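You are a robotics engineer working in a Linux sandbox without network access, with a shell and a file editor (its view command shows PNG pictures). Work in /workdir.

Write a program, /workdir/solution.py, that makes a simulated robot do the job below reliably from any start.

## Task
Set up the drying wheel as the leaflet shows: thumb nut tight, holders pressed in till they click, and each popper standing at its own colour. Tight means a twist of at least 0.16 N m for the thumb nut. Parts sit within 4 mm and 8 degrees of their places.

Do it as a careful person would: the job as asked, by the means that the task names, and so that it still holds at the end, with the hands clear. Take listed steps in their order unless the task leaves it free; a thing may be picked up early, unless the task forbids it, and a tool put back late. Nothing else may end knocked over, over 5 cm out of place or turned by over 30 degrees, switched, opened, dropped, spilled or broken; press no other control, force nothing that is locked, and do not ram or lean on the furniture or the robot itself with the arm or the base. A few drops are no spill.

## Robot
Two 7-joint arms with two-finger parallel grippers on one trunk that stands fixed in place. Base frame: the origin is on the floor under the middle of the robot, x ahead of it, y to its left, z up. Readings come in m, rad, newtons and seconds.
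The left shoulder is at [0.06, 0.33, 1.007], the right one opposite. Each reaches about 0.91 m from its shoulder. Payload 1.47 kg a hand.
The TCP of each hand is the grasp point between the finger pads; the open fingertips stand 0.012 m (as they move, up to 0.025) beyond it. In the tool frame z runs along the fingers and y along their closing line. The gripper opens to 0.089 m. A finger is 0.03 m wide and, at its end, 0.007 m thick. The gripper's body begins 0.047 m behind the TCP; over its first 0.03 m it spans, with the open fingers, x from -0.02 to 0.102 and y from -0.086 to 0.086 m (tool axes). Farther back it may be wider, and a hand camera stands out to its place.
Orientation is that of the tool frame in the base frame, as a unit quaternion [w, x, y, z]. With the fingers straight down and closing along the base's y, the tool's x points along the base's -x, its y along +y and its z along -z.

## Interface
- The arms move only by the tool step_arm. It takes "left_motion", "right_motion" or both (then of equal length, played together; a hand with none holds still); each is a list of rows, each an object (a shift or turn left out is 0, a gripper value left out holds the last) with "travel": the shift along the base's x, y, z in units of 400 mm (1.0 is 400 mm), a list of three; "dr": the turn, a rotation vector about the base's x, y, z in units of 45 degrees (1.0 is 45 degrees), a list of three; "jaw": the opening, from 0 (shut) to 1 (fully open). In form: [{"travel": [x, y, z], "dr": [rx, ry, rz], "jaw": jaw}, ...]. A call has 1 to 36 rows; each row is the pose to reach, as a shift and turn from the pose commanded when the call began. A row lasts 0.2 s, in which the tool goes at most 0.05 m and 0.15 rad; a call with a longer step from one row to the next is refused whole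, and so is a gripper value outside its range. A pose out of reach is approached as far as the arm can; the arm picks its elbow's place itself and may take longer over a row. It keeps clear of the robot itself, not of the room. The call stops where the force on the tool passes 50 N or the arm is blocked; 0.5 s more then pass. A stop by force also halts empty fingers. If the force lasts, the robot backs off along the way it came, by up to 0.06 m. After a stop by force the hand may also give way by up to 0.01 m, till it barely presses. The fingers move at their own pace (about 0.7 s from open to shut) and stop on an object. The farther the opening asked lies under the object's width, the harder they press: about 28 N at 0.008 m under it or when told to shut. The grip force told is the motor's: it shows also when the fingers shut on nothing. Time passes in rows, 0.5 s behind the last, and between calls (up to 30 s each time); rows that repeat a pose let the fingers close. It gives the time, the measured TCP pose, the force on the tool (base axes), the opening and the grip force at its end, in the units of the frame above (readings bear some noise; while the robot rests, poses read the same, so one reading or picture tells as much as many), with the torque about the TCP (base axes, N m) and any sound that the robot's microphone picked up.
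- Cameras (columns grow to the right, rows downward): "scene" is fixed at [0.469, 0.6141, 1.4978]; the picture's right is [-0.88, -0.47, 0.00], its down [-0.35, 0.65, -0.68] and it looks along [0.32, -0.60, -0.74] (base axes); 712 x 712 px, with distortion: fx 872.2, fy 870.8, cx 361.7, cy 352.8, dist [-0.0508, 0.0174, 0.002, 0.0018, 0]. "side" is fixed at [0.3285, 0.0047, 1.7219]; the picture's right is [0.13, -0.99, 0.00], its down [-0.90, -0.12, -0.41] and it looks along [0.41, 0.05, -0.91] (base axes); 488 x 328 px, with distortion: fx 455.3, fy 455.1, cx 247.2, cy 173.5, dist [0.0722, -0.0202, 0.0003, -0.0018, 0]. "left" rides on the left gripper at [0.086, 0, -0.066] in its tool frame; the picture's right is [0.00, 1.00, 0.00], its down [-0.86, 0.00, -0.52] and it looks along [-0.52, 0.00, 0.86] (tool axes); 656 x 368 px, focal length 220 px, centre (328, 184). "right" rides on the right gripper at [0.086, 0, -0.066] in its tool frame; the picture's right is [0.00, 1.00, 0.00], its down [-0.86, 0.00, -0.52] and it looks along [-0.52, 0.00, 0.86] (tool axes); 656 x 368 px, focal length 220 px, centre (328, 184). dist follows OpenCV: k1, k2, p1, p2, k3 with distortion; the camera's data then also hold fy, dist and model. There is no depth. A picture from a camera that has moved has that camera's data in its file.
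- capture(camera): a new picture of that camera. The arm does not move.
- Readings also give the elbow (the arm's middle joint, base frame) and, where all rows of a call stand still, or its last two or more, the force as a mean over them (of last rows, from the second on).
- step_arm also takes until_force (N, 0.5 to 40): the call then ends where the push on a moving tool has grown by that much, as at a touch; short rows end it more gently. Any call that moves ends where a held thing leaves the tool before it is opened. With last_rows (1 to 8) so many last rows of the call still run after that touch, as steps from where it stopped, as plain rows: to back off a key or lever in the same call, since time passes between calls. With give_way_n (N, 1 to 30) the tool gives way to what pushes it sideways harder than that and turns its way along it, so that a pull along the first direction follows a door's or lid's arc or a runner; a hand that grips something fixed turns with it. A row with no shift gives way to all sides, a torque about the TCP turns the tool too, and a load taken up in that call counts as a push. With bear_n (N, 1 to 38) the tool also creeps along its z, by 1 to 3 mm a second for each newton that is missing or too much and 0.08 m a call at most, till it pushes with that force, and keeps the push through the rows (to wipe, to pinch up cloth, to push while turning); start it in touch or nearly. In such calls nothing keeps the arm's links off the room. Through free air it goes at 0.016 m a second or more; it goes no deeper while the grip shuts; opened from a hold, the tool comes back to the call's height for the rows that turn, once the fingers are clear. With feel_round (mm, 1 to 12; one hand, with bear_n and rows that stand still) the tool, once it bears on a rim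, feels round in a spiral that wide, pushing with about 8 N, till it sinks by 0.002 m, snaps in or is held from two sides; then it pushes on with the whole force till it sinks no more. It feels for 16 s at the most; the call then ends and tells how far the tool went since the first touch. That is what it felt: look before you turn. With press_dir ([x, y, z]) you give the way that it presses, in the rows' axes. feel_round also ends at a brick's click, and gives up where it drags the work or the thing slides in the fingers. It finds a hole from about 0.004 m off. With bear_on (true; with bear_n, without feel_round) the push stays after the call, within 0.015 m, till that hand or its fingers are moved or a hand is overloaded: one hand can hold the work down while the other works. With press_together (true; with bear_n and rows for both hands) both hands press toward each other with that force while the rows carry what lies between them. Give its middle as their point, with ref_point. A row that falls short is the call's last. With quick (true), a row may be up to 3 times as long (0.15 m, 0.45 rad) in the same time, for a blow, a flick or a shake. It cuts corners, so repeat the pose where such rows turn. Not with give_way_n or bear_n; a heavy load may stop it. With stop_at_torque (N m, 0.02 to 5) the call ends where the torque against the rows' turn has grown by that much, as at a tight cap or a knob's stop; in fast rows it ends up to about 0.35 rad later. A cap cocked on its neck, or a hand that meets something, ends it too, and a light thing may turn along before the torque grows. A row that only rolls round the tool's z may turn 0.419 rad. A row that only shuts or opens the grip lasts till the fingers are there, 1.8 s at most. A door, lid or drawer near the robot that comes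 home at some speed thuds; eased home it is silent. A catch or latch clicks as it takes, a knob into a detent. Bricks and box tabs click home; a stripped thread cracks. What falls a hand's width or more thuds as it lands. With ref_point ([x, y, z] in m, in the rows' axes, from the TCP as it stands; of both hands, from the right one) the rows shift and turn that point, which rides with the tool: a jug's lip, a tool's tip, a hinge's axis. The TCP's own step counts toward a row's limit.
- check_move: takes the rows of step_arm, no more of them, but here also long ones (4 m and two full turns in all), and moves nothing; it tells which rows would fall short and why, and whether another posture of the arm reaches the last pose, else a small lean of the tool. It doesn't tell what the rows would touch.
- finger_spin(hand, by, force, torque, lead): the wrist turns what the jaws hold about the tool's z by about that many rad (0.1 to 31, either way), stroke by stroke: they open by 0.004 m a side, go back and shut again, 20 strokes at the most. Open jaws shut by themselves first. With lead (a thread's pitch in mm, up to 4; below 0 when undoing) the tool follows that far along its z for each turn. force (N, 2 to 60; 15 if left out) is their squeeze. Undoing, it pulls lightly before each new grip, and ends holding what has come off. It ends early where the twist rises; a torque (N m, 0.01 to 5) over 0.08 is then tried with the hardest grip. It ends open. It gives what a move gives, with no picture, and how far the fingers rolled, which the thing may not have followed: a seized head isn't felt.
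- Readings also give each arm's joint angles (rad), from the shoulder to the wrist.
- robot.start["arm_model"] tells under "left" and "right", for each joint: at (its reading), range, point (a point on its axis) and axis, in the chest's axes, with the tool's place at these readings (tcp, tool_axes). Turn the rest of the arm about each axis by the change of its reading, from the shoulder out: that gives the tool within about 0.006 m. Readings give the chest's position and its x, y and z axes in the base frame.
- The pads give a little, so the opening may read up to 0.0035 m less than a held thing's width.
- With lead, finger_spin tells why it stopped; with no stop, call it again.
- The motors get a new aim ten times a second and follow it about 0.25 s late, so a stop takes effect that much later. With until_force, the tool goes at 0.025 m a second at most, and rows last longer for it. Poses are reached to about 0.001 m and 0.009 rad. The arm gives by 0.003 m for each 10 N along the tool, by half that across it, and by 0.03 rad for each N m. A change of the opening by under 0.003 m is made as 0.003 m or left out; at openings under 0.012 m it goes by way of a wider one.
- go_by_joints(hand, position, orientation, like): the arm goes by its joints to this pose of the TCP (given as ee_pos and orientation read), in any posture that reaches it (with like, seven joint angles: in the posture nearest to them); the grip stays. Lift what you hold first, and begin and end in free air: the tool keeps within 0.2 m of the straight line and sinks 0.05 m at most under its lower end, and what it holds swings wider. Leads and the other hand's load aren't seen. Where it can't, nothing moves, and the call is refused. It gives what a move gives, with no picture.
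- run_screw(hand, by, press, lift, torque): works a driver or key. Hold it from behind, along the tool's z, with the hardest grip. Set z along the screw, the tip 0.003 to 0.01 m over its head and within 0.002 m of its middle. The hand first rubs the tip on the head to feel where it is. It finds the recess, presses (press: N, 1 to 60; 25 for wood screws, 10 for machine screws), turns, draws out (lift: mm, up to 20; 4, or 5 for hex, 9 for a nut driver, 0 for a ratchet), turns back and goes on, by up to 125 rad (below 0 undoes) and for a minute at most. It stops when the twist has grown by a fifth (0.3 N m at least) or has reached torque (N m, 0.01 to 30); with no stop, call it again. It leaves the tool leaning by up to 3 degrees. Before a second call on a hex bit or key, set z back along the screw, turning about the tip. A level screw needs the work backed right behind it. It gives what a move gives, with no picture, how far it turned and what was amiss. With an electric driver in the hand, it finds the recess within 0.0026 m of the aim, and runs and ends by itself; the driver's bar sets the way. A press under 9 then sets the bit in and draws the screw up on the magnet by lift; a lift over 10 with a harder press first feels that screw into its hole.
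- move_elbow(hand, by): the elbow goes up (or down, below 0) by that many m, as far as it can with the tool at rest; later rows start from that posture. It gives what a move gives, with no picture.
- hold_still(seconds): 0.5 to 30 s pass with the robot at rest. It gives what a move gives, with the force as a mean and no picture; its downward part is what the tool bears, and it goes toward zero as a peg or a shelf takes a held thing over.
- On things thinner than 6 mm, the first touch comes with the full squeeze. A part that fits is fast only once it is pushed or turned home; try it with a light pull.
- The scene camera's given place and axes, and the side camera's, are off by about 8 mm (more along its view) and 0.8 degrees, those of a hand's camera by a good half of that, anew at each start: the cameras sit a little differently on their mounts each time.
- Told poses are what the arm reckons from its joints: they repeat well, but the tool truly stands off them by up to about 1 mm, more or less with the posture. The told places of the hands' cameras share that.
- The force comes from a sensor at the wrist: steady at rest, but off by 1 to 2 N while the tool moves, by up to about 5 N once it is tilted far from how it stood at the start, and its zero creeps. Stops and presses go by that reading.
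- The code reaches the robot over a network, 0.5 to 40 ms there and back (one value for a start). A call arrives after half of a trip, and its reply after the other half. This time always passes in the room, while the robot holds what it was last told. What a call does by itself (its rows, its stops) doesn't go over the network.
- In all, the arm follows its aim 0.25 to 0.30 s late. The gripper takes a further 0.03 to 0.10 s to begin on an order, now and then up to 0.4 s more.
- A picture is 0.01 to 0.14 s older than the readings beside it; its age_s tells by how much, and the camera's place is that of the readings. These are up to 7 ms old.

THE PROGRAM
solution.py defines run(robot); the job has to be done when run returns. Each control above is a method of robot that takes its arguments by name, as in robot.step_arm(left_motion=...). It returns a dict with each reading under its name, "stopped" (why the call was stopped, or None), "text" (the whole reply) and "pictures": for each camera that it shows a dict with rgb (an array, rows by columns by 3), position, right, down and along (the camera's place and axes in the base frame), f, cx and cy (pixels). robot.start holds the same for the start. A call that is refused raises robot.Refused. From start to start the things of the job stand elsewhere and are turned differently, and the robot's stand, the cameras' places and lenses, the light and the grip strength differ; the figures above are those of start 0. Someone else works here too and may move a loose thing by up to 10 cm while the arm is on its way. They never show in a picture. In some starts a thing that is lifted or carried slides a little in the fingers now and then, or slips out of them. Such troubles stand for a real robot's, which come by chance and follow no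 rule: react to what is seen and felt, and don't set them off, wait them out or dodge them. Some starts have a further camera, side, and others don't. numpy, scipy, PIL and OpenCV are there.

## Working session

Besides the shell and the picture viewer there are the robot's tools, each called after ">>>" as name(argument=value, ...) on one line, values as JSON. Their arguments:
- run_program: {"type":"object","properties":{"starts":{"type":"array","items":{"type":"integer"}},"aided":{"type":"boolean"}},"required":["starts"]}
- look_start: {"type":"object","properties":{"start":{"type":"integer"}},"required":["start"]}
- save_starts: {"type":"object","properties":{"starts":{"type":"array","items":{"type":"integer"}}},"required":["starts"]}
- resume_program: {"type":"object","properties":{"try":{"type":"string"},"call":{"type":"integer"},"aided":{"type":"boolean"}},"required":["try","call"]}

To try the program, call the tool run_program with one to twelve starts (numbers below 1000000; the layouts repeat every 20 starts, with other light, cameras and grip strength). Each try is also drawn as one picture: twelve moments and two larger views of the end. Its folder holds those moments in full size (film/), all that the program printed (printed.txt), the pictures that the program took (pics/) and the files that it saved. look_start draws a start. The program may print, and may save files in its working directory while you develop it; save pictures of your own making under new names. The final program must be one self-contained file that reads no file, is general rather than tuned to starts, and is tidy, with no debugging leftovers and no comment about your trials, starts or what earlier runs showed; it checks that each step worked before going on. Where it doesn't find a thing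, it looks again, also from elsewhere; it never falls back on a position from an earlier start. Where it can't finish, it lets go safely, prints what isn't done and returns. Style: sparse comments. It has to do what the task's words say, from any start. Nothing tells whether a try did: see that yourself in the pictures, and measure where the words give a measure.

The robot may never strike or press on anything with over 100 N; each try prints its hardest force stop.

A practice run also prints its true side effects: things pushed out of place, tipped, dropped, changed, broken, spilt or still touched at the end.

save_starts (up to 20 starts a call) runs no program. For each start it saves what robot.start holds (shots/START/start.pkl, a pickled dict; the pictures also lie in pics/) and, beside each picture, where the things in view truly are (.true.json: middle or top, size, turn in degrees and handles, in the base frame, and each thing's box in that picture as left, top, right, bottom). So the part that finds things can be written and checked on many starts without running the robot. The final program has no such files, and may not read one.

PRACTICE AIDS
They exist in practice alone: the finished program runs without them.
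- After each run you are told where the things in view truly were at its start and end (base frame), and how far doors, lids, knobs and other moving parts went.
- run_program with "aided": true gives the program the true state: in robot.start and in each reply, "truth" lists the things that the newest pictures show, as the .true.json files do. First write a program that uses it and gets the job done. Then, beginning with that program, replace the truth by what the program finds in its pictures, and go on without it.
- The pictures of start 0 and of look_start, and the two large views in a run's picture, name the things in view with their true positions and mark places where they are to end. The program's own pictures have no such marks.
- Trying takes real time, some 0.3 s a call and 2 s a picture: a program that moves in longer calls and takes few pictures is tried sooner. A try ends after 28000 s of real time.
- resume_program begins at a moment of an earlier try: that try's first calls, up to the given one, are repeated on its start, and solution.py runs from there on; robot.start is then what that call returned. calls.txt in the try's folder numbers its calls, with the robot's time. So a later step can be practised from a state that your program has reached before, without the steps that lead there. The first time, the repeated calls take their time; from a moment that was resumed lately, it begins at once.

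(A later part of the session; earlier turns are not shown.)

View /workdir/tmp/m_scene0.png

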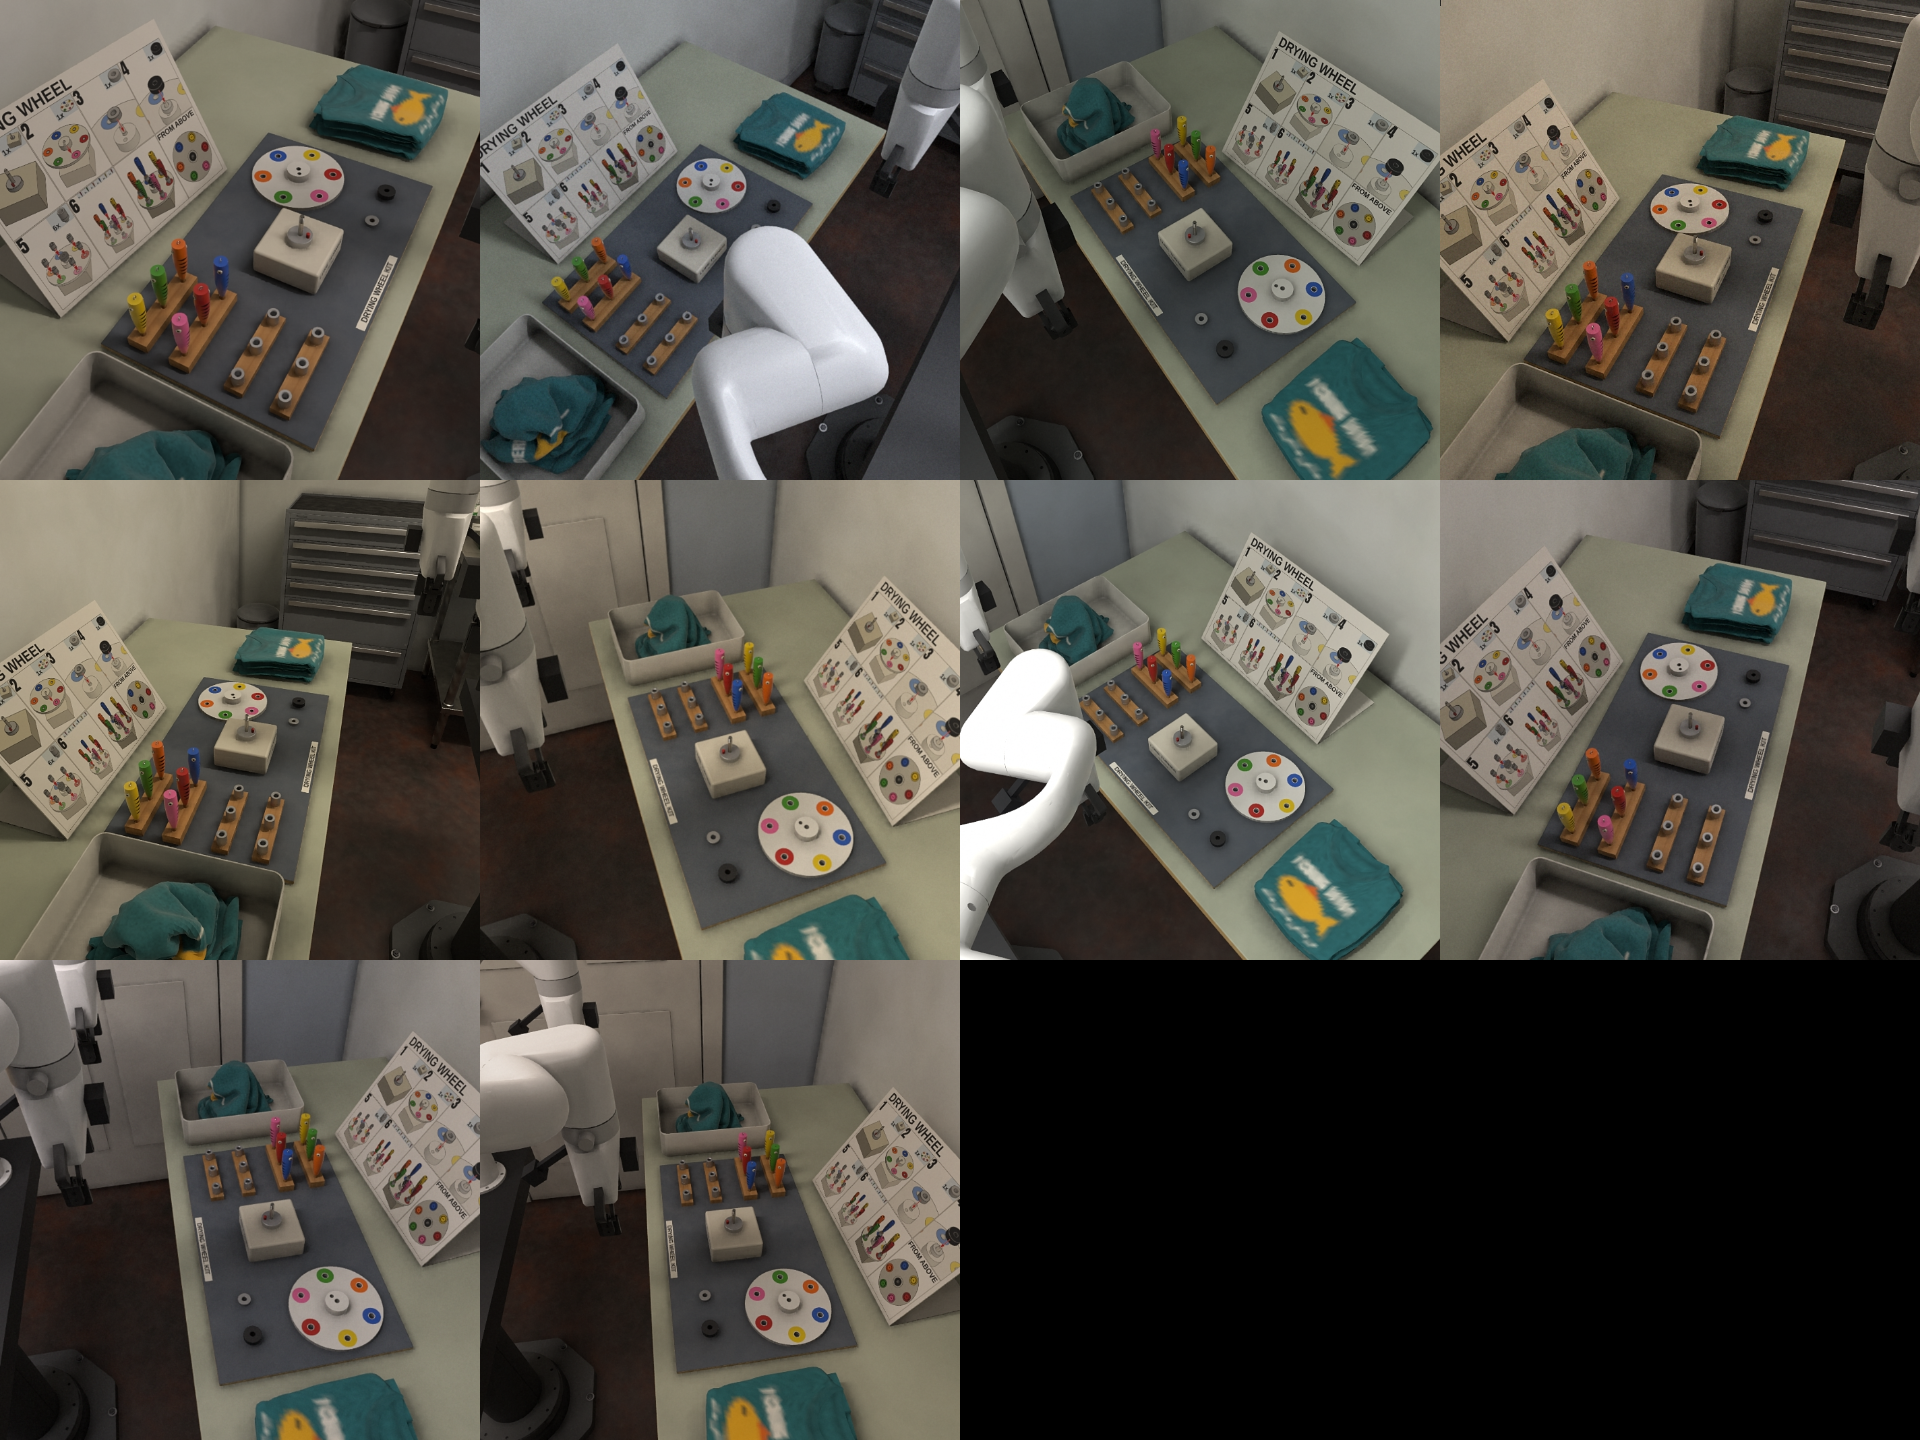

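```bash
cd /workdir; python3 - <<'E'
import cv2,numpy as np
im=cv2.imread('shots/2/pics/000_scene.png')
c=im[30:400,370:712]
cv2.imwrite('tmp/a.png',cv2.resize(cv2.convertScaleAbs(c,alpha=1.5),None,fx=3.5,fy=3.5,interpolation=cv2.INTER_CUBIC))
im=cv2.imread('shots/0/pics/000_scene.png')
c=im[200:630,170:610]
cv2.imwrite('tmp/b.png',cv2.resize(cv2.convertScaleAbs(c,alpha=1.5),None,fx=3,fy=3,interpolation=cv2.INTER_CUBIC))
E
```

```text
(no output)
```

View /workdir/tmp/a.png

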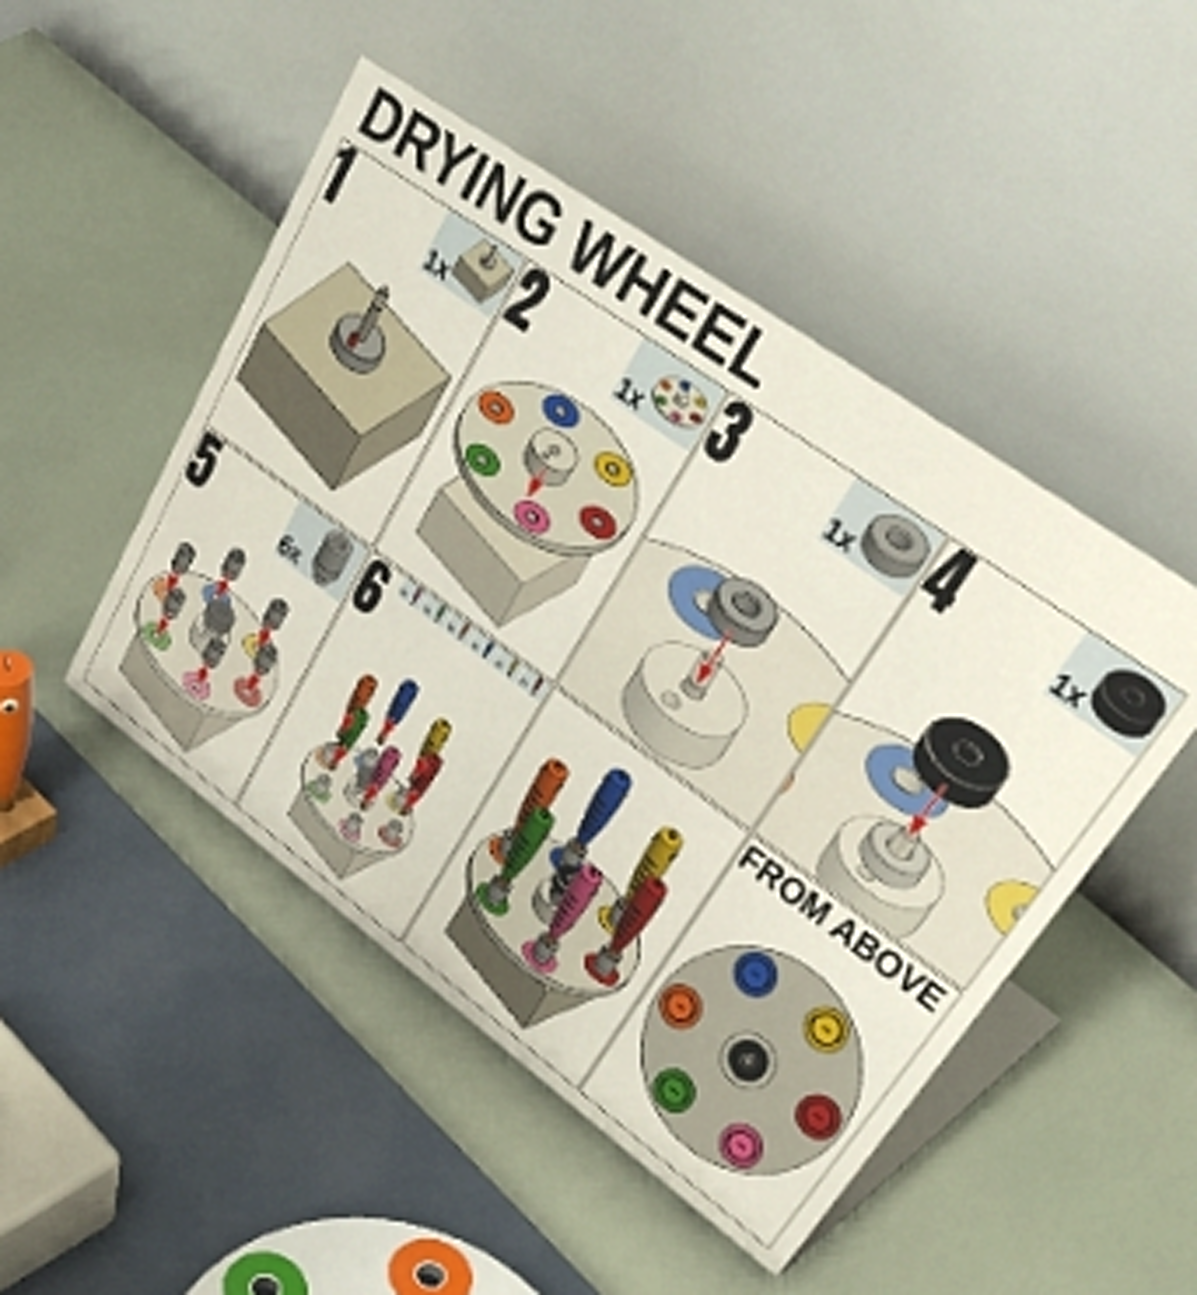

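View /workdir/tmp/b.png

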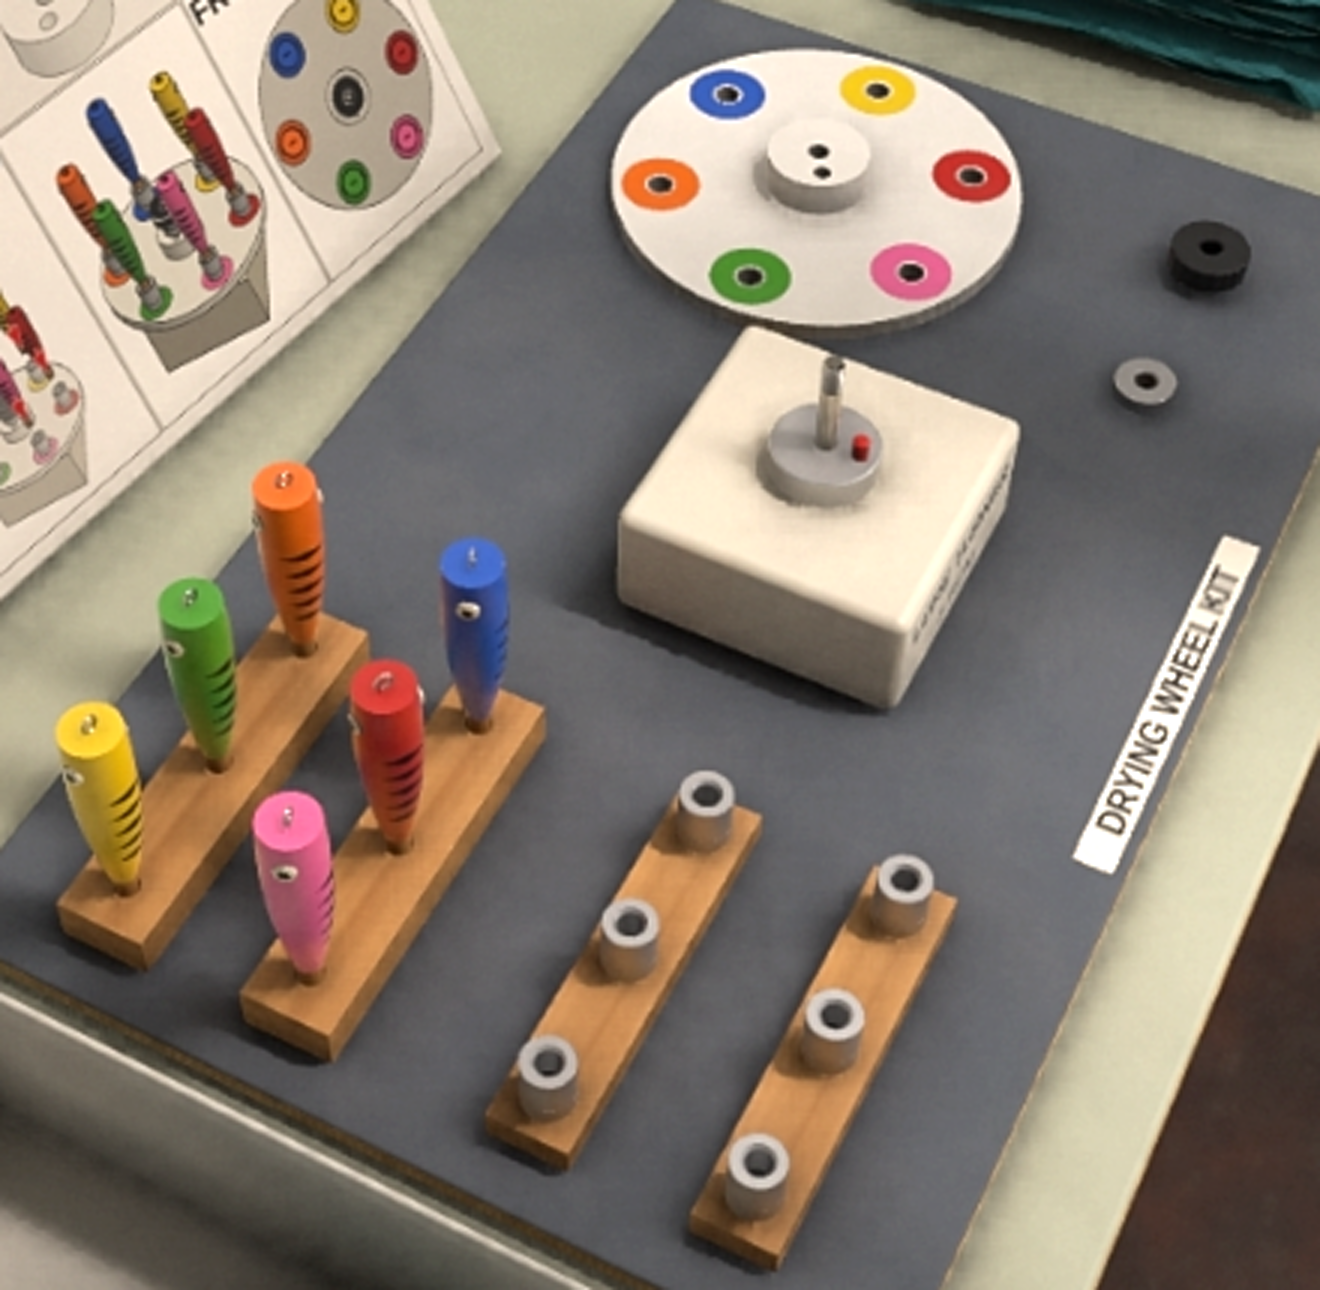

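```bash
cd /workdir; cat > solution.py <<'E'
import numpy as np, os, pickle, time
from scipy.spatial.transform import Rotation as Rot

DOWN = Rot.from_quat([0, 1, 0, 0])
def quat(q): return Rot.from_quat([q[1], q[2], q[3], q[0]])
def down(yaw): return Rot.from_euler('z', yaw, degrees=True) * DOWN

def run(robot):
    print(os.getcwd(), os.listdir('.'))
    s = robot.start
    print({k: v for k, v in s.items() if k in ('truth',)})
    cmd = {h: [np.array(s[h + '_ee_pos']), quat(s[h + '_orientation'])] for h in ('left', 'right')}
    log = []
    def go(h, p, R, jaw=None):
        p0, R0 = cmd[h]
        d = np.array(p) - p0; r = (R * R0.inv()).as_rotvec()
        n = int(max(np.linalg.norm(d) / 0.04, np.linalg.norm(r) / 0.14)) + 1
        rows = [dict(travel=list(d * (i + 1) / n / 0.4), dr=list(r * (i + 1) / n / (np.pi / 4))) for i in range(n)]
        if jaw is not None:
            for q in rows: q['jaw'] = jaw
        t = time.time()
        o = robot.step_arm(**{h + '_motion': rows})
        cmd[h] = [np.array(p), R]
        print(h, p, o['stopped'], o[h + '_ee_pos'], o[h + '_orientation'], list(o['pictures']), time.time() - t)
        return o
    def cap(h):
        t = time.time()
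        o = robot.capture(camera=h)
        log.append(o)
        print('cap', time.time() - t, list(o.keys()))
        return o
    o = go('right', [0.676, 0.025, 0.95], down(0)); print(o['text']); print(o.keys())
    print(cap('right')['text'])
    go('right', [0.676, 0.025, 0.885], down(0)); cap('right')
    go('right', [0.676, 0.025, 0.885], down(60)); cap('right')
    go('right', [0.676, 0.025, 0.885], down(-60)); cap('right')
    go('right', [0.756, -0.155, 0.885], down(0)); cap('right')
    go('right', [0.756, -0.155, 0.80], down(0)); cap('right')
    go('right', [0.756, -0.155, 0.80], down(60)); cap('right')
    go('right', [0.596, -0.15, 0.82], down(0)); cap('right')
    go('right', [0.596, -0.185, 0.79], down(0)); cap('right')
    go('right', [0.596, -0.11, 0.785], down(0)); cap('right')
    go('right', [0.5, -0.2, 1.0], down(0))
    go('left', [0.586, 0.215, 0.9], down(0)); cap('left')
    go('left', [0.586, 0.215, 0.81], down(0)); cap('left')
    go('left', [0.65, 0.215, 0.9], down(0)); cap('left')
    go('left', [0.741, 0.215, 0.89], down(0)); cap('left')
    go('left', [0.75, 0.1, 1.0], Rot.from_euler('y', -25, degrees=True) * down(0)); cap('left')
    pickle.dump([dict(x) for x in log], open('log.pkl', 'wb'))
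E
```

```text
(no output)
```

>>> run_program(starts=[0], aided=true)

```text
start 0: the program ran to its end; ended at 28 s after 31 calls; force stops 0; side effects: none; picture: runs/002_start0/film.png
truly, at the start (base frame, m): turner motor middle [0.676, 0.025, 0.801], turned -90.0 degrees; drying wheel middle [0.756, -0.155, 0.761], turned -150.0 degrees; clamp collar middle [0.596, -0.11, 0.753], turned -90.0 degrees; popper middle [0.741, 0.215, 0.806], turned 60.0 degrees; popper middle [0.811, 0.27, 0.806], turned 85.0 degrees; popper middle [0.741, 0.16, 0.806], turned 110.0 degrees; popper middle [0.811, 0.16, 0.806], turned 60.0 degrees; popper middle [0.811, 0.215, 0.806], turned 85.0 degrees; popper middle [0.741, 0.27, 0.806], turned 110.0 degrees; thumb nut middle [0.596, -0.185, 0.757], turned -90.0 degrees; lure holder middle [0.656, 0.27, 0.768], turned -90.0 degrees; lure holder middle [0.656, 0.215, 0.768], turned -90.0 degrees; lure holder middle [0.656, 0.16, 0.768], turned -90.0 degrees; lure holder middle [0.586, 0.27, 0.768], turned -90.0 degrees; lure holder middle [0.586, 0.215, 0.768], turned -90.0 degrees; lure holder middle [0.586, 0.16, 0.768], turned -90.0 degrees
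truly, at the end (base frame, m): turner motor middle [0.676, 0.025, 0.801], turned -90.0 degrees; drying wheel middle [0.756, -0.155, 0.761], turned -150.0 degrees; clamp collar middle [0.596, -0.11, 0.753], turned -90.0 degrees; popper middle [0.741, 0.215, 0.806], turned 60.0 degrees; popper middle [0.811, 0.27, 0.806], turned 85.0 degrees; popper middle [0.741, 0.16, 0.806], turned 110.0 degrees; popper middle [0.811, 0.16, 0.806], turned 60.0 degrees; popper middle [0.811, 0.215, 0.806], turned 85.0 degrees; popper middle [0.741, 0.27, 0.806], turned 110.0 degrees; thumb nut middle [0.596, -0.185, 0.757], turned -90.0 degrees; lure holder middle [0.656, 0.27, 0.768], turned -90.0 degrees; lure holder middle [0.656, 0.215, 0.768], turned -90.0 degrees; lure holder middle [0.656, 0.16, 0.768], turned -90.0 degrees; lure holder middle [0.586, 0.27, 0.768], turned -90.0 degrees; lure holder middle [0.586, 0.215, 0.768], turned -90.0 degrees; lure holder middle [0.586, 0.16, 0.768], turned -90.0 degrees
4031074047088623 ['stopped', 'text', 'taken', 'truth', 'pictures']
right [0.676, 0.025, 0.885] None [0.6624, 0.0159, 0.8881] [-0.001, -0.391, 0.92, 0.002] [] 1.388556957244873
cap 0.7400791645050049 ['stopped', 'text', 'taken', 'truth', 'pictures']
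right [0.676, 0.025, 0.885] None [0.6626, 0.016, 0.8886] [0.002, 0.601, 0.799, -0.002] [] 2.112262487411499
cap 0.407529354095459 ['stopped', 'text', 'taken', 'truth', 'pictures']
right [0.756, -0.155, 0.885] None [0.7421, -0.1633, 0.888] [0.001, 0.121, 0.993, 0.0] [] 1.2059121131896973
cap 0.7261123657226562 ['stopped', 'text', 'taken', 'truth', 'pictures']
right [0.756, -0.155, 0.8] None [0.7423, -0.1639, 0.8029] [0.001, 0.123, 0.992, -0.002] [] 0.6793477535247803
cap 0.36193084716796875 ['stopped', 'text', 'taken', 'truth', 'pictures']
right [0.756, -0.155, 0.8] None [0.7423, -0.1638, 0.8036] [0.002, -0.266, 0.964, 0.0] [] 1.1794373989105225
cap 0.3879661560058594 ['stopped', 'text', 'taken', 'truth', 'pictures']
right [0.596, -0.15, 0.82] None [0.5819, -0.1593, 0.823] [0.003, 0.251, 0.968, -0.002] [] 1.231226921081543
cap 0.6508874893188477 ['stopped', 'text', 'taken', 'truth', 'pictures']
right [0.596, -0.185, 0.79] None [0.5816, -0.1937, 0.7934] [0.002, 0.25, 0.968, -0.002] [] 0.5651609897613525
cap 0.34278345108032227 ['stopped', 'text', 'taken', 'truth', 'pictures']
right [0.596, -0.11, 0.785] None [0.5827, -0.1193, 0.7882] [0.002, 0.251, 0.968, -0.003] [] 0.5613420009613037
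cap 0.42661547660827637 ['stopped', 'text', 'taken', 'truth', 'pictures']
right [0.5, -0.2, 1.0] None [0.4859, -0.2087, 1.0027] [0.003, 0.25, 0.968, -0.001] [] 1.1024396419525146
left [0.586, 0.215, 0.9] None [0.5868, 0.2154, 0.8995] [-0.002, 0.0, 1.0, 0.0] [] 0.9893777370452881
cap 0.7620444297790527 ['stopped', 'text', 'taken', 'truth', 'pictures']
left [0.586, 0.215, 0.81] None [0.5858, 0.2148, 0.8101] [0.0, 0.0, 1.0, 0.0] [] 0.6675605773925781
cap 0.34377050399780273 ['stopped', 'text', 'taken', 'truth', 'pictures']
left [0.65, 0.215, 0.9] None [0.6494, 0.2148, 0.8996] [-0.001, 0.0, 1.0, 0.0] [] 0.6593472957611084
cap 0.3714597225189209 ['stopped', 'text', 'taken', 'truth', 'pictures']
left [0.741, 0.215, 0.89] None [0.7409, 0.2152, 0.8893] [-0.001, 0.0, 1.0, 0.0] [] 0.7928173542022705
cap 0.3773922920227051 ['stopped', 'text', 'taken', 'truth', 'pictures']
left [0.75, 0.1, 1.0] None [0.7509, 0.1014, 0.9997] [0.216, -0.002, 0.976, 0.001] [] 0.801192045211792
cap 0.603834867477417 ['stopped', 'text', 'taken', 'truth', 'pictures']
```

```bash
cd /workdir; ls runs/002_start0 runs/002_start0/pics; cat runs/002_start0/calls.txt | cut -c1-200 | head; cut -c1-400 runs/002_start0/printed.txt | head -50
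```

```text
runs/002_start0:
calls.txt
film
film.png
log.pkl
pics
printed.txt
solution.py

runs/002_start0/pics:
000_left.json
000_left.png
000_right.json
000_right.png
000_scene.json
000_scene.png
000_side.json
000_side.png
002_right.json
002_right.png
004_right.json
004_right.png
007_right.json
007_right.png
009_right.json
009_right.png
012_right.json
012_right.png
014_right.json
014_right.png
016_right.json
016_right.png
019_right.json
019_right.png
021_right.json
021_right.png
023_right.json
023_right.png
027_left.json
027_left.png
029_left.json
029_left.png
031_left.json
031_left.png
033_left.json
033_left.png
036_left.json
036_left.png
1 2.3 s step_arm
2 2.3 s capture
3 3.5 s step_arm
4 3.5 s capture
5 5.7 s step_arm
6 5.7 s capture
7 9.3 s step_arm
8 9.3 s capture
9 11.6 s step_arm
10 11.6 s capture
/workdir/runs/002_start0 ['.link', 'solution.py', 'printed.txt', 'pics']
{'truth': [{'name': 'turner motor', 'centre': [0.676, 0.025, 0.801], 'size': [0.11, 0.11, 0.103], 'yaw': -90.0, 'tilt': 0, 'foot_top_z': [0.749, 0.852]}, {'name': 'drying wheel', 'centre': [0.756, -0.155, 0.761], 'size': [0.17, 0.17, 0.024], 'yaw': -150.0, 'tilt': 0, 'foot_top_z': [0.749, 0.773]}, {'name': 'clamp collar', 'centre': [0.596, -0.11, 0.753], 'size': [0.024, 0.024, 0.008], 'yaw': -90.0
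right [0.676, 0.025, 0.95] None [0.6624, 0.0167, 0.9537] [0.002, 0.0, 1.0, 0.0] [] 1.501899242401123
t: 2.3
left_ee_pos: [0.4063, 0.2215, 1.0449]
left_orientation: [0.0, 0.0, 1.0, 0.0]
left_contact_force: [0.0, 0.2, -0.3]
left_moment: [-0.03, -0.01, 0.0]
left_finger_gap: 0.0887
left_finger_force: 0.0
left_joint angles: [0.649, -0.414, -0.284, 2.204, -0.117, 1.339, -2.728]
left_elbow: [0.012, 0.3848, 1.2951]
right_ee_pos: [0.6624, 0.0167, 0.9537]
right_orientation: [0.002, 0.0, 1.0, 0.0]
right_contact_force: [0.1, 0.8, -0.6]
right_moment: [-0.11, 0.0, 0.0]
right_finger_gap: 0.0887
right_finger_force: 0.1
right_joint angles: [0.604, 1.052, -0.321, 0.489, 0.276, 1.618, -2.686]
right_elbow: [0.2991, -0.185, 1.109]
right hand out of reach, approached as far as the arm can: row 8 (row 8: the arm is stretched; short by 0.016 m and 0.0 rad)
right joints allow a turn about the tool's z of: [5.76, -0.349]
chest position: [-0.0, 0.0002, 1.0071]
chest axes: [[1.0, 0.0, 0.0], [0.0, 1.0, -0.0001], [0.0, 0.0001, 1.0]]
dict_keys(['stopped', 'text', 't', 'left_ee_pos', 'left_orientation', 'left_contact_force', 'left_moment', 'left_finger_gap', 'left_finger_force', 'left_joint angles', 'left_elbow', 'right_ee_pos', 'right_orientation', 'right_contact_force', 'right_moment', 'right_finger_gap', 'right_finger_force', 'right_joint angles', 'right_elbow', 'right hand out of reach, approached as far as the arm can', "r
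cap 0.44904184341430664 ['stopped', 'text', 'taken', 'truth', 'pictures']
taken
right [0.676, 0.025, 0.885] None [0.6626, 0.0157, 0.8885] [0.002, 0.0, 1.0, -0.001] [] 0.7013335227966309
cap 0.4031074047088623 ['stopped', 'text', 'taken', 'truth', 'pictures']
right [0.676, 0.025, 0.885] None [0.6624, 0.0159, 0.8881] [-0.001, -0.391, 0.92, 0.002] [] 1.388556957244873
cap 0.7400791645050049 ['stopped', 'text', 'taken', 'truth', 'pictures']
right [0.676, 0.025, 0.885] None [0.6626, 0.016, 0.8886] [0.002, 0.601, 0.799, -0.002] [] 2.112262487411499
cap 0.407529354095459 ['stopped', 'text', 'taken', 'truth', 'pictures']
right [0.756, -0.155, 0.885] None [0.7421, -0.1633, 0.888] [0.001, 0.121, 0.993, 0.0] [] 1.2059121131896973
cap 0.7261123657226562 ['stopped', 'text', 'taken', 'truth', 'pictures']
right [0.756, -0.155, 0.8] None [0.7423, -0.1639, 0.8029] [0.001, 0.123, 0.992, -0.002] [] 0.6793477535247803
cap 0.36193084716796875 ['stopped', 'text', 'taken', 'truth', 'pictures']
right [0.756, -0.155, 0.8] None [0.7423, -0.1638, 0.8036] [0.002, -0.266, 0.964, 0.0] [] 1.1794373989105225
cap 0.3879661560058594 ['stopped', 'text', 'taken', 'truth', 'pictures']
right [0.596, -0.15, 0.82] None [0.5819, -0.1593, 0.823] [0.003, 0.251, 0.968, -0.002] [] 1.231226921081543
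cap 0.6508874893188477 ['stopped', 'text', 'taken', 'truth', 'pictures']
right [0.596, -0.185, 0.79] None [0.5816, -0.1937, 0.7934] [0.002, 0.25, 0.968, -0.002] [] 0.5651609897613525
cap 0.34278345108032227 ['stopped', 'text', 'taken', 'truth', 'pictures']
right [0.596, -0.11, 0.785] None [0.5827, -0.1193, 0.7882] [0.002, 0.251, 0.968, -0.003] [] 0.5613420009613037
cap 0.42661547660827637 ['stopped', 'text', 'taken', 'truth', 'pictures']
right [0.5, -0.2, 1.0] None [0.4859, -0.2087, 1.0027] [0.003, 0.25, 0.968, -0.001] [] 1.1024396419525146
left [0.586, 0.215, 0.9] None [0.5868, 0.2154, 0.8995] [-0.002, 0.0, 1.0, 0.0] [] 0.9893777370452881
cap 0.7620444297790527 ['stopped', 'text', 'taken', 'truth', 'pictures']
left [0.586, 0.215, 0.81] None [0.5858, 0.2148, 0.8101] [0.0, 0.0, 1.0, 0.0] [] 0.6675605773925781
cap 0.34377050399780273 ['stopped', 'text', 'taken', 'truth', 'pictures']
```

```bash
cd /workdir; cat > tmp/mont.py <<'E'
import sys,cv2,numpy as np
def mont(files,out,cols=2,scale=1.0,crop=None,gain=1.0):
    ims=[]
    for f in files:
        im=cv2.imread(f) if isinstance(f,str) else f
        if crop: im=im[crop[1]:crop[3],crop[0]:crop[2]]
        im=cv2.resize(cv2.convertScaleAbs(im,alpha=gain),None,fx=scale,fy=scale,interpolation=cv2.INTER_CUBIC)
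        if isinstance(f,str): cv2.putText(im,f.split('/')[-1][:-4],(5,15),0,0.5,(0,255,255),1)
        ims.append(im)
    H=max(i.shape[0] for i in ims);W=max(i.shape[1] for i in ims)
    ims=[cv2.copyMakeBorder(i,0,H-i.shape[0],0,W-i.shape[1],0) for i in ims]
    while len(ims)%cols: ims.append(np.zeros_like(ims[0]))
    cv2.imwrite(out,np.vstack([np.hstack(ims[i:i+cols]) for i in range(0,len(ims),cols)]))
E
python3 - <<'E'
import sys; sys.path.insert(0,'tmp')
from mont import mont
d='runs/002_start0/pics/'
mont([d+f'{n}.png' for n in ['004_right','009_right','012_right','014_right','021_right','023_right']],'tmp/a.png',2,1.4)
mont([d+f'{n}.png' for n in ['027_left','029_left','033_left','036_left']],'tmp/b.png',2,1.4)
E
```

```text
(no output)
```

View /workdir/tmp/a.png

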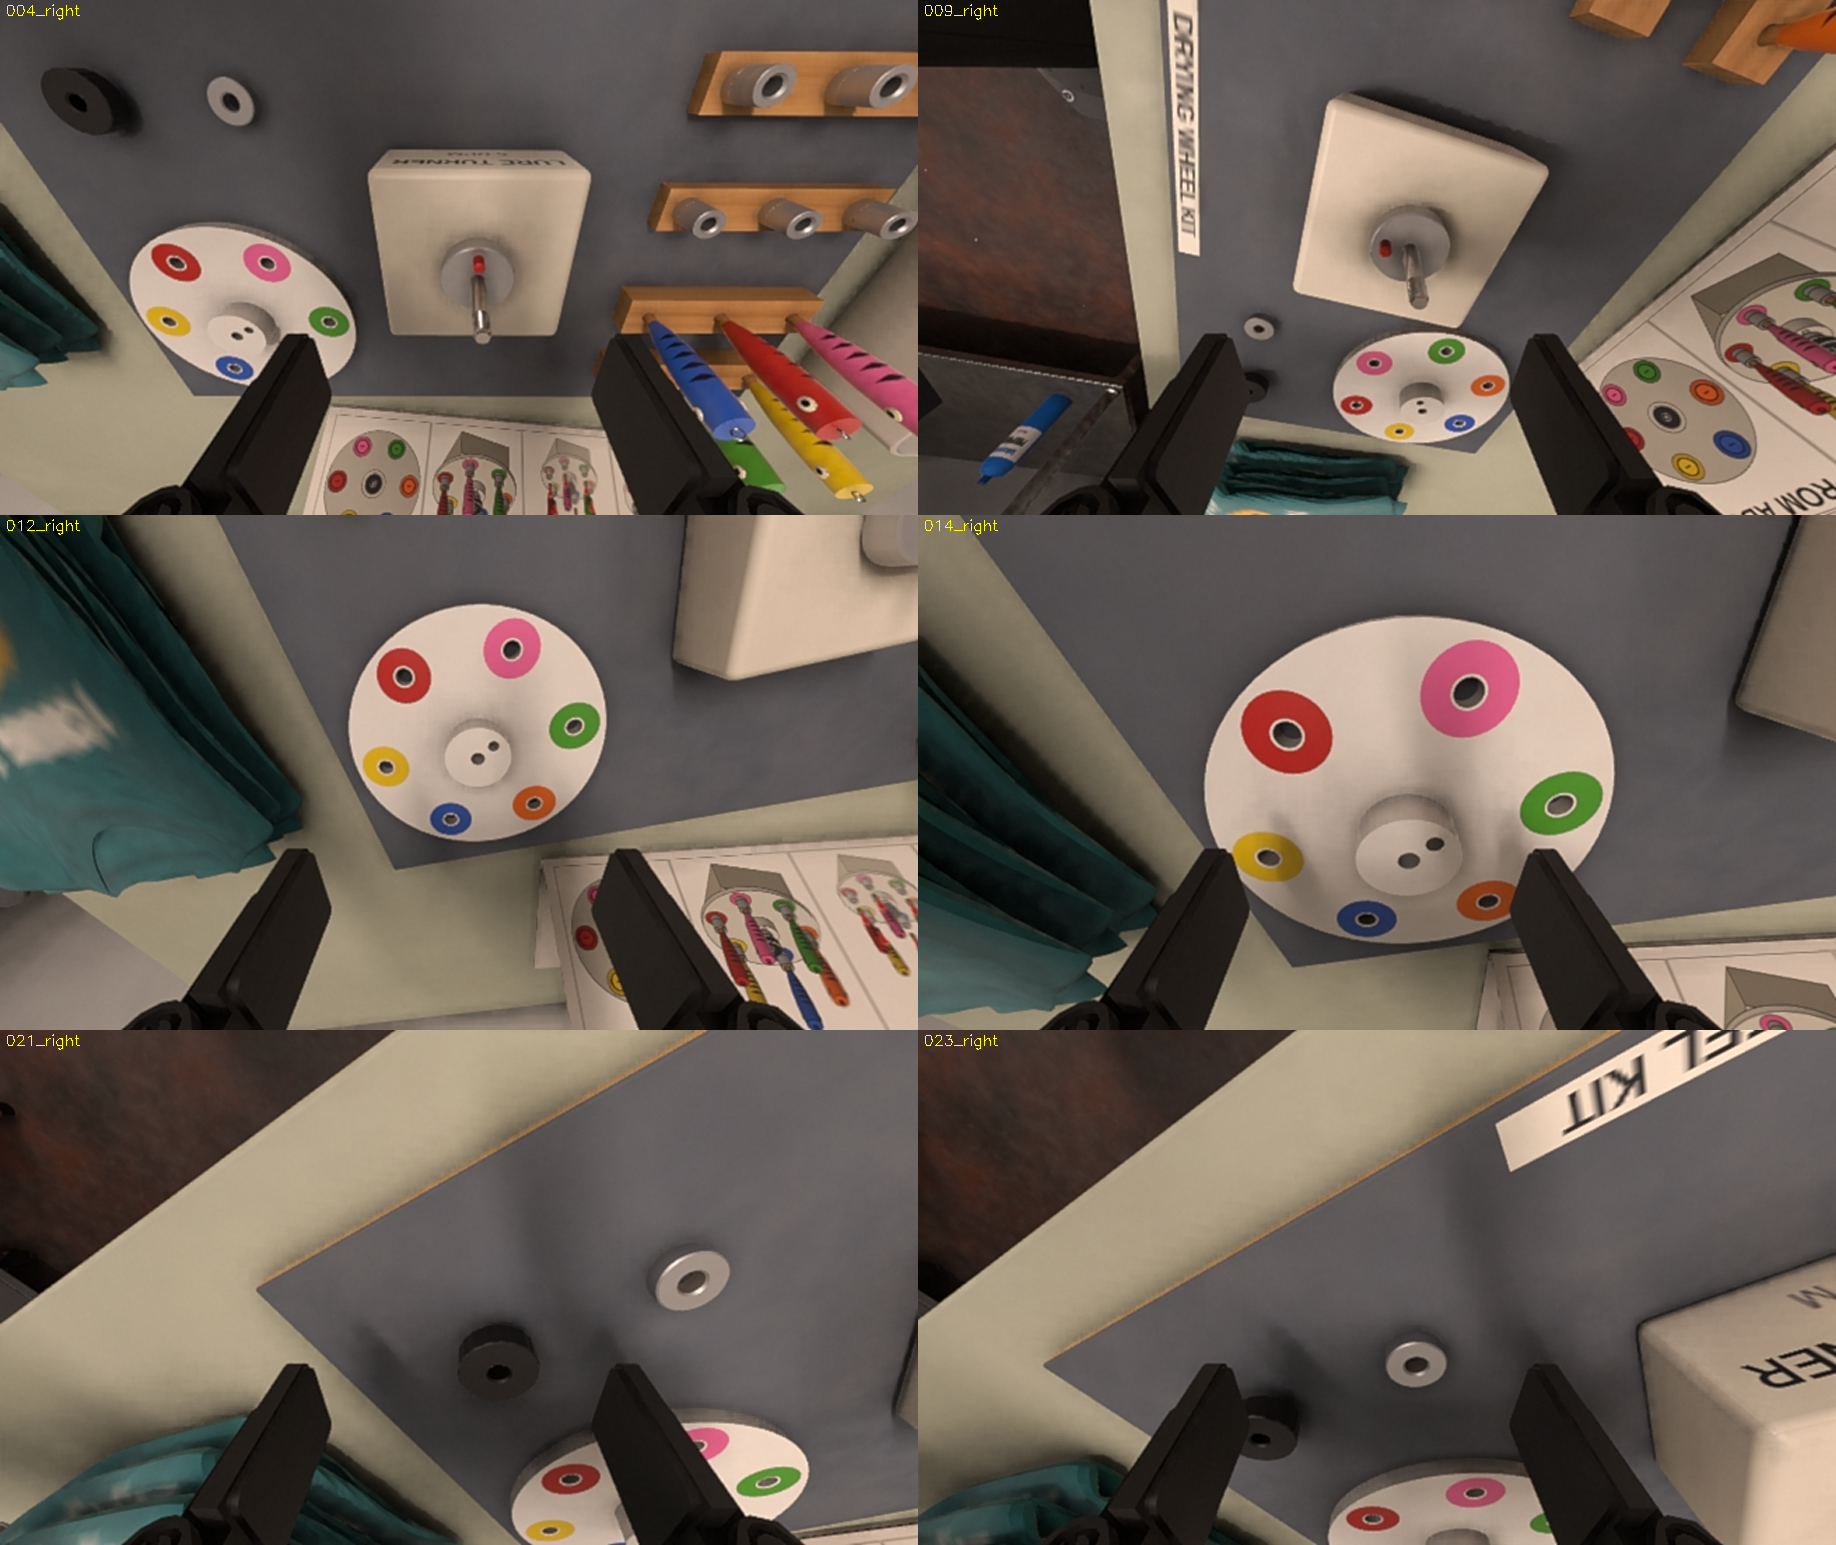

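View /workdir/tmp/b.png

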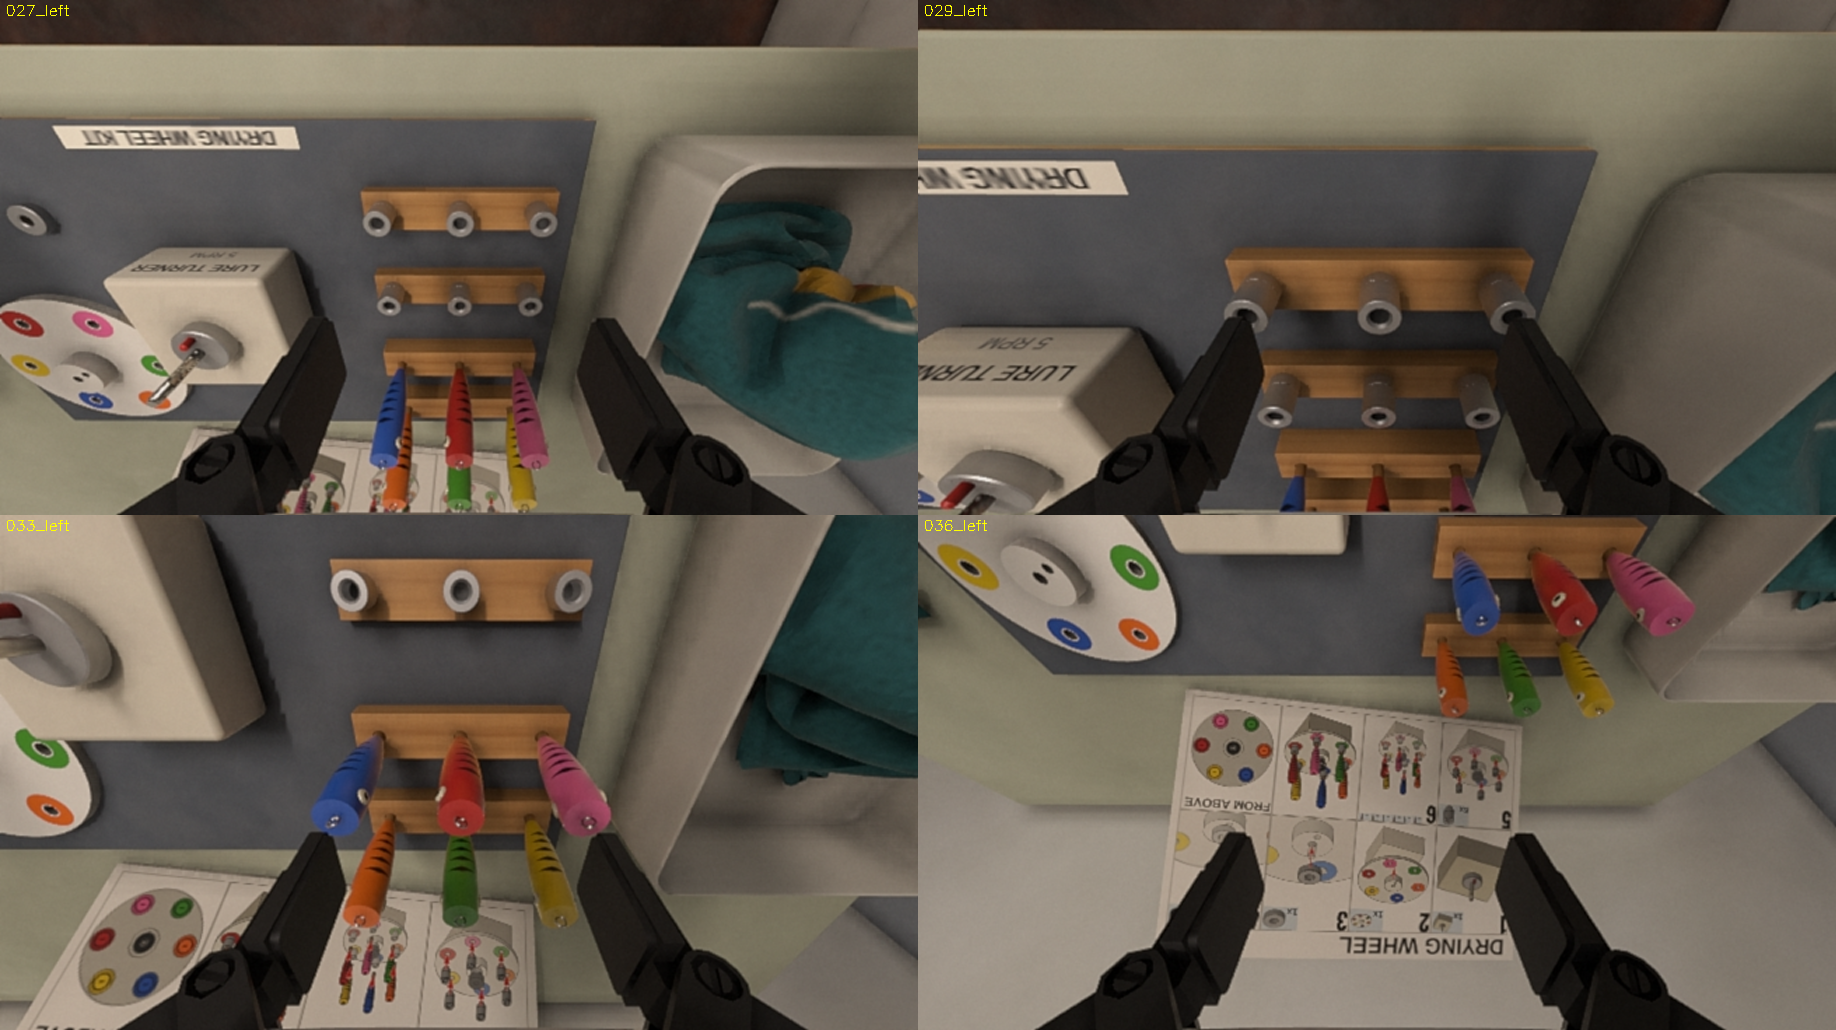

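```bash
cd /workdir; mkdir -p dev; cat > dev/base.py <<'E'
import numpy as np, os, pickle, time
from scipy.spatial.transform import Rotation as Rot
DOWN = Rot.from_quat([0, 1, 0, 0])
def quat(q): return Rot.from_quat([q[1], q[2], q[3], q[0]])
def att(yaw, lean=0):
    """camera lies opposite to the heading yaw; lean>0 points the fingers toward the heading"""
    return Rot.from_euler('z', yaw, degrees=True) * Rot.from_euler('y', -lean, degrees=True) * DOWN
class Dev:
    def __init__(s, robot):
        s.r = robot; s.o = robot.start; s.log = []
        s.cmd = {h: [np.array(s.o[h + '_ee_pos']), quat(s.o[h + '_orientation'])] for h in ('left', 'right')}
    def show(s, h, tag=''):
        o = s.o
        extra = [l for l in o['text'].split('\n') if not l.startswith(('t:', 'left_', 'right_', 'chest', 'right joints allow', 'left joints allow'))]
        print(tag, h[0], o['t'], o[h + '_ee_pos'], 'F', o[h + '_contact_force'], 'M', o[h + '_moment'], 'gap', o[h + '_finger_gap'], o[h + '_finger_force'], 'j7', o[h + '_joint angles'][6], o['stopped'] or '', extra or '')
    def sync(s, h): s.cmd[h] = [np.array(s.o[h + '_ee_pos']), quat(s.o[h + '_orientation'])]
    def go(s, h, p, R=None, jaw=None, step=0.04, hold=0, tag='', **kw):
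        p0, R0 = s.cmd[h]
        if R is None: R = R0
        d = np.array(p) - p0; r = (R * R0.inv()).as_rotvec()
        n = int(max(np.linalg.norm(d) / step, np.linalg.norm(r) / 0.14)) + 1
        rows = [dict(travel=list(d * min(i + 1, n) / n / 0.4), dr=list(r * min(i + 1, n) / n / (np.pi / 4))) for i in range(n + hold)]
        if jaw is not None:
            for q in rows: q['jaw'] = jaw
        s.o = o = s.r.step_arm(**{h + '_motion': rows}, **kw)
        s.cmd[h] = [np.array(p, float), R]
        if o['stopped'] or 'out of reach' in o['text'] or kw: s.sync(h)
        s.show(h, tag)
        return o
    def rel(s, h, d, **kw): return s.go(h, s.cmd[h][0] + d, **kw)
    def joints(s, h, p, R, like=None):
        q = R.as_quat(); kw = dict(like=like) if like else {}
        s.o = s.r.go_by_joints(hand=h, position=list(map(float, p)), orientation=[float(q[3]), *map(float, q[:3])], **kw)
        s.cmd[h] = [np.array(p, float), R]; s.show(h, 'joints')
    def cap(s, cam, tag=''):
        o = s.r.capture(camera=cam)
        s.log.append(dict(cam=cam, tag=tag, pic=o['pictures'][cam], truth=o.get('truth'), read={k: v for k, v in s.o.items() if k not in ('pictures',)}))
        pickle.dump(s.log, open('log.pkl', 'wb'))
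        return o
    def truth(s, name, cam='scene'):
        o = s.r.capture(camera=cam)
        return [t for t in o['truth'] if name in t['name']]
E
cat > solution.py <<'E'
import sys; sys.path.insert(0, '/workdir/dev')
from base import *
def run(robot):
    d = Dev(robot); h = 'right'
    W = np.array([0.756, -0.155, 0.765])
    d.go(h, [0.66, -0.155, 0.9], att(0)); d.cap(h, 'wheel')
    for yaw, lean, back, z in [(0, 10, 0, 0.80), (45, 0, .02, 0.80), (90, 0, .02, 0.80), (135, 0, .02, 0.82), (180, 0, .03, 0.83), (194, -20, 0, 0.81), (194, -30, 0, 0.86), (230, -20, 0, 0.81), (270, 0, 0.02, 0.81), (320, 0, 0.02, 0.81)]:
        d.go(h, [0.756 - back, -0.155, z], att(yaw, lean), hold=1); d.cap(h, 'wheel')
    d.go(h, [0.68, -0.155, 0.93], att(280, 0))
    for yaw, lean, back, z in [(270, -10, 0, 0.885), (210, -20, 0, 0.885), (210, -30, 0.02, 0.885), (150, -15, 0, 0.885), (110, 0, 0.01, 0.885), (60, 10, 0, 0.885)]:
        d.go(h, [0.676 - back, 0.025 - back / 2, z], att(yaw, lean), hold=1); d.cap(h, 'motor')
    d.go(h, [0.6, -0.1, 0.92], att(30, 0))
    d.go(h, [0.5, -0.25, 1.0], att(30, 0))
    h = 'left'
    d.go(h, [0.586, 0.215, 0.93], att(-90, 0)); d.cap(h, 'holders')
    d.go(h, [0.586, 0.215, 0.93], att(-180, -20)); d.cap(h, 'holders')
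    d.go(h, [0.586, 0.215, 0.81], att(-180, -20), hold=1); d.cap(h, 'holders')
    d.go(h, [0.586, 0.215, 0.90], att(-180, -20))
    d.go(h, [0.741, 0.215, 0.90], att(-180, -25), hold=1); d.cap(h, 'poppers')
    d.go(h, [0.811, 0.16, 0.90], att(-190, -25), hold=1); d.cap(h, 'poppers'); d.cap('scene'); d.cap('side')
    d.go(h, [0.676, 0.025, 0.90], att(-205, -25), hold=1); d.cap(h, 'motor')
    d.go(h, [0.55, 0.025, 0.90], att(-180, 0), jaw=0)
    d.go(h, [0.59, 0.025, 0.90], att(-90, 0), jaw=0); d.cap(h, 'fingers')
    d.go(h, [0.59, 0.025, 0.79], hold=2)
    d.go(h, [0.625, 0.025, 0.79], step=0.002, until_force=15); print(d.truth('motor'))
    d.go(h, [0.59, 0.025, 0.79])
    d.go(h, [0.59, 0.025, 0.74], step=0.002, until_force=4)
    d.rel(h, [0, 0, 0], hold=2)
    d.rel(h, [0, 0, 0.1])
E
```

```text
(no output)
```

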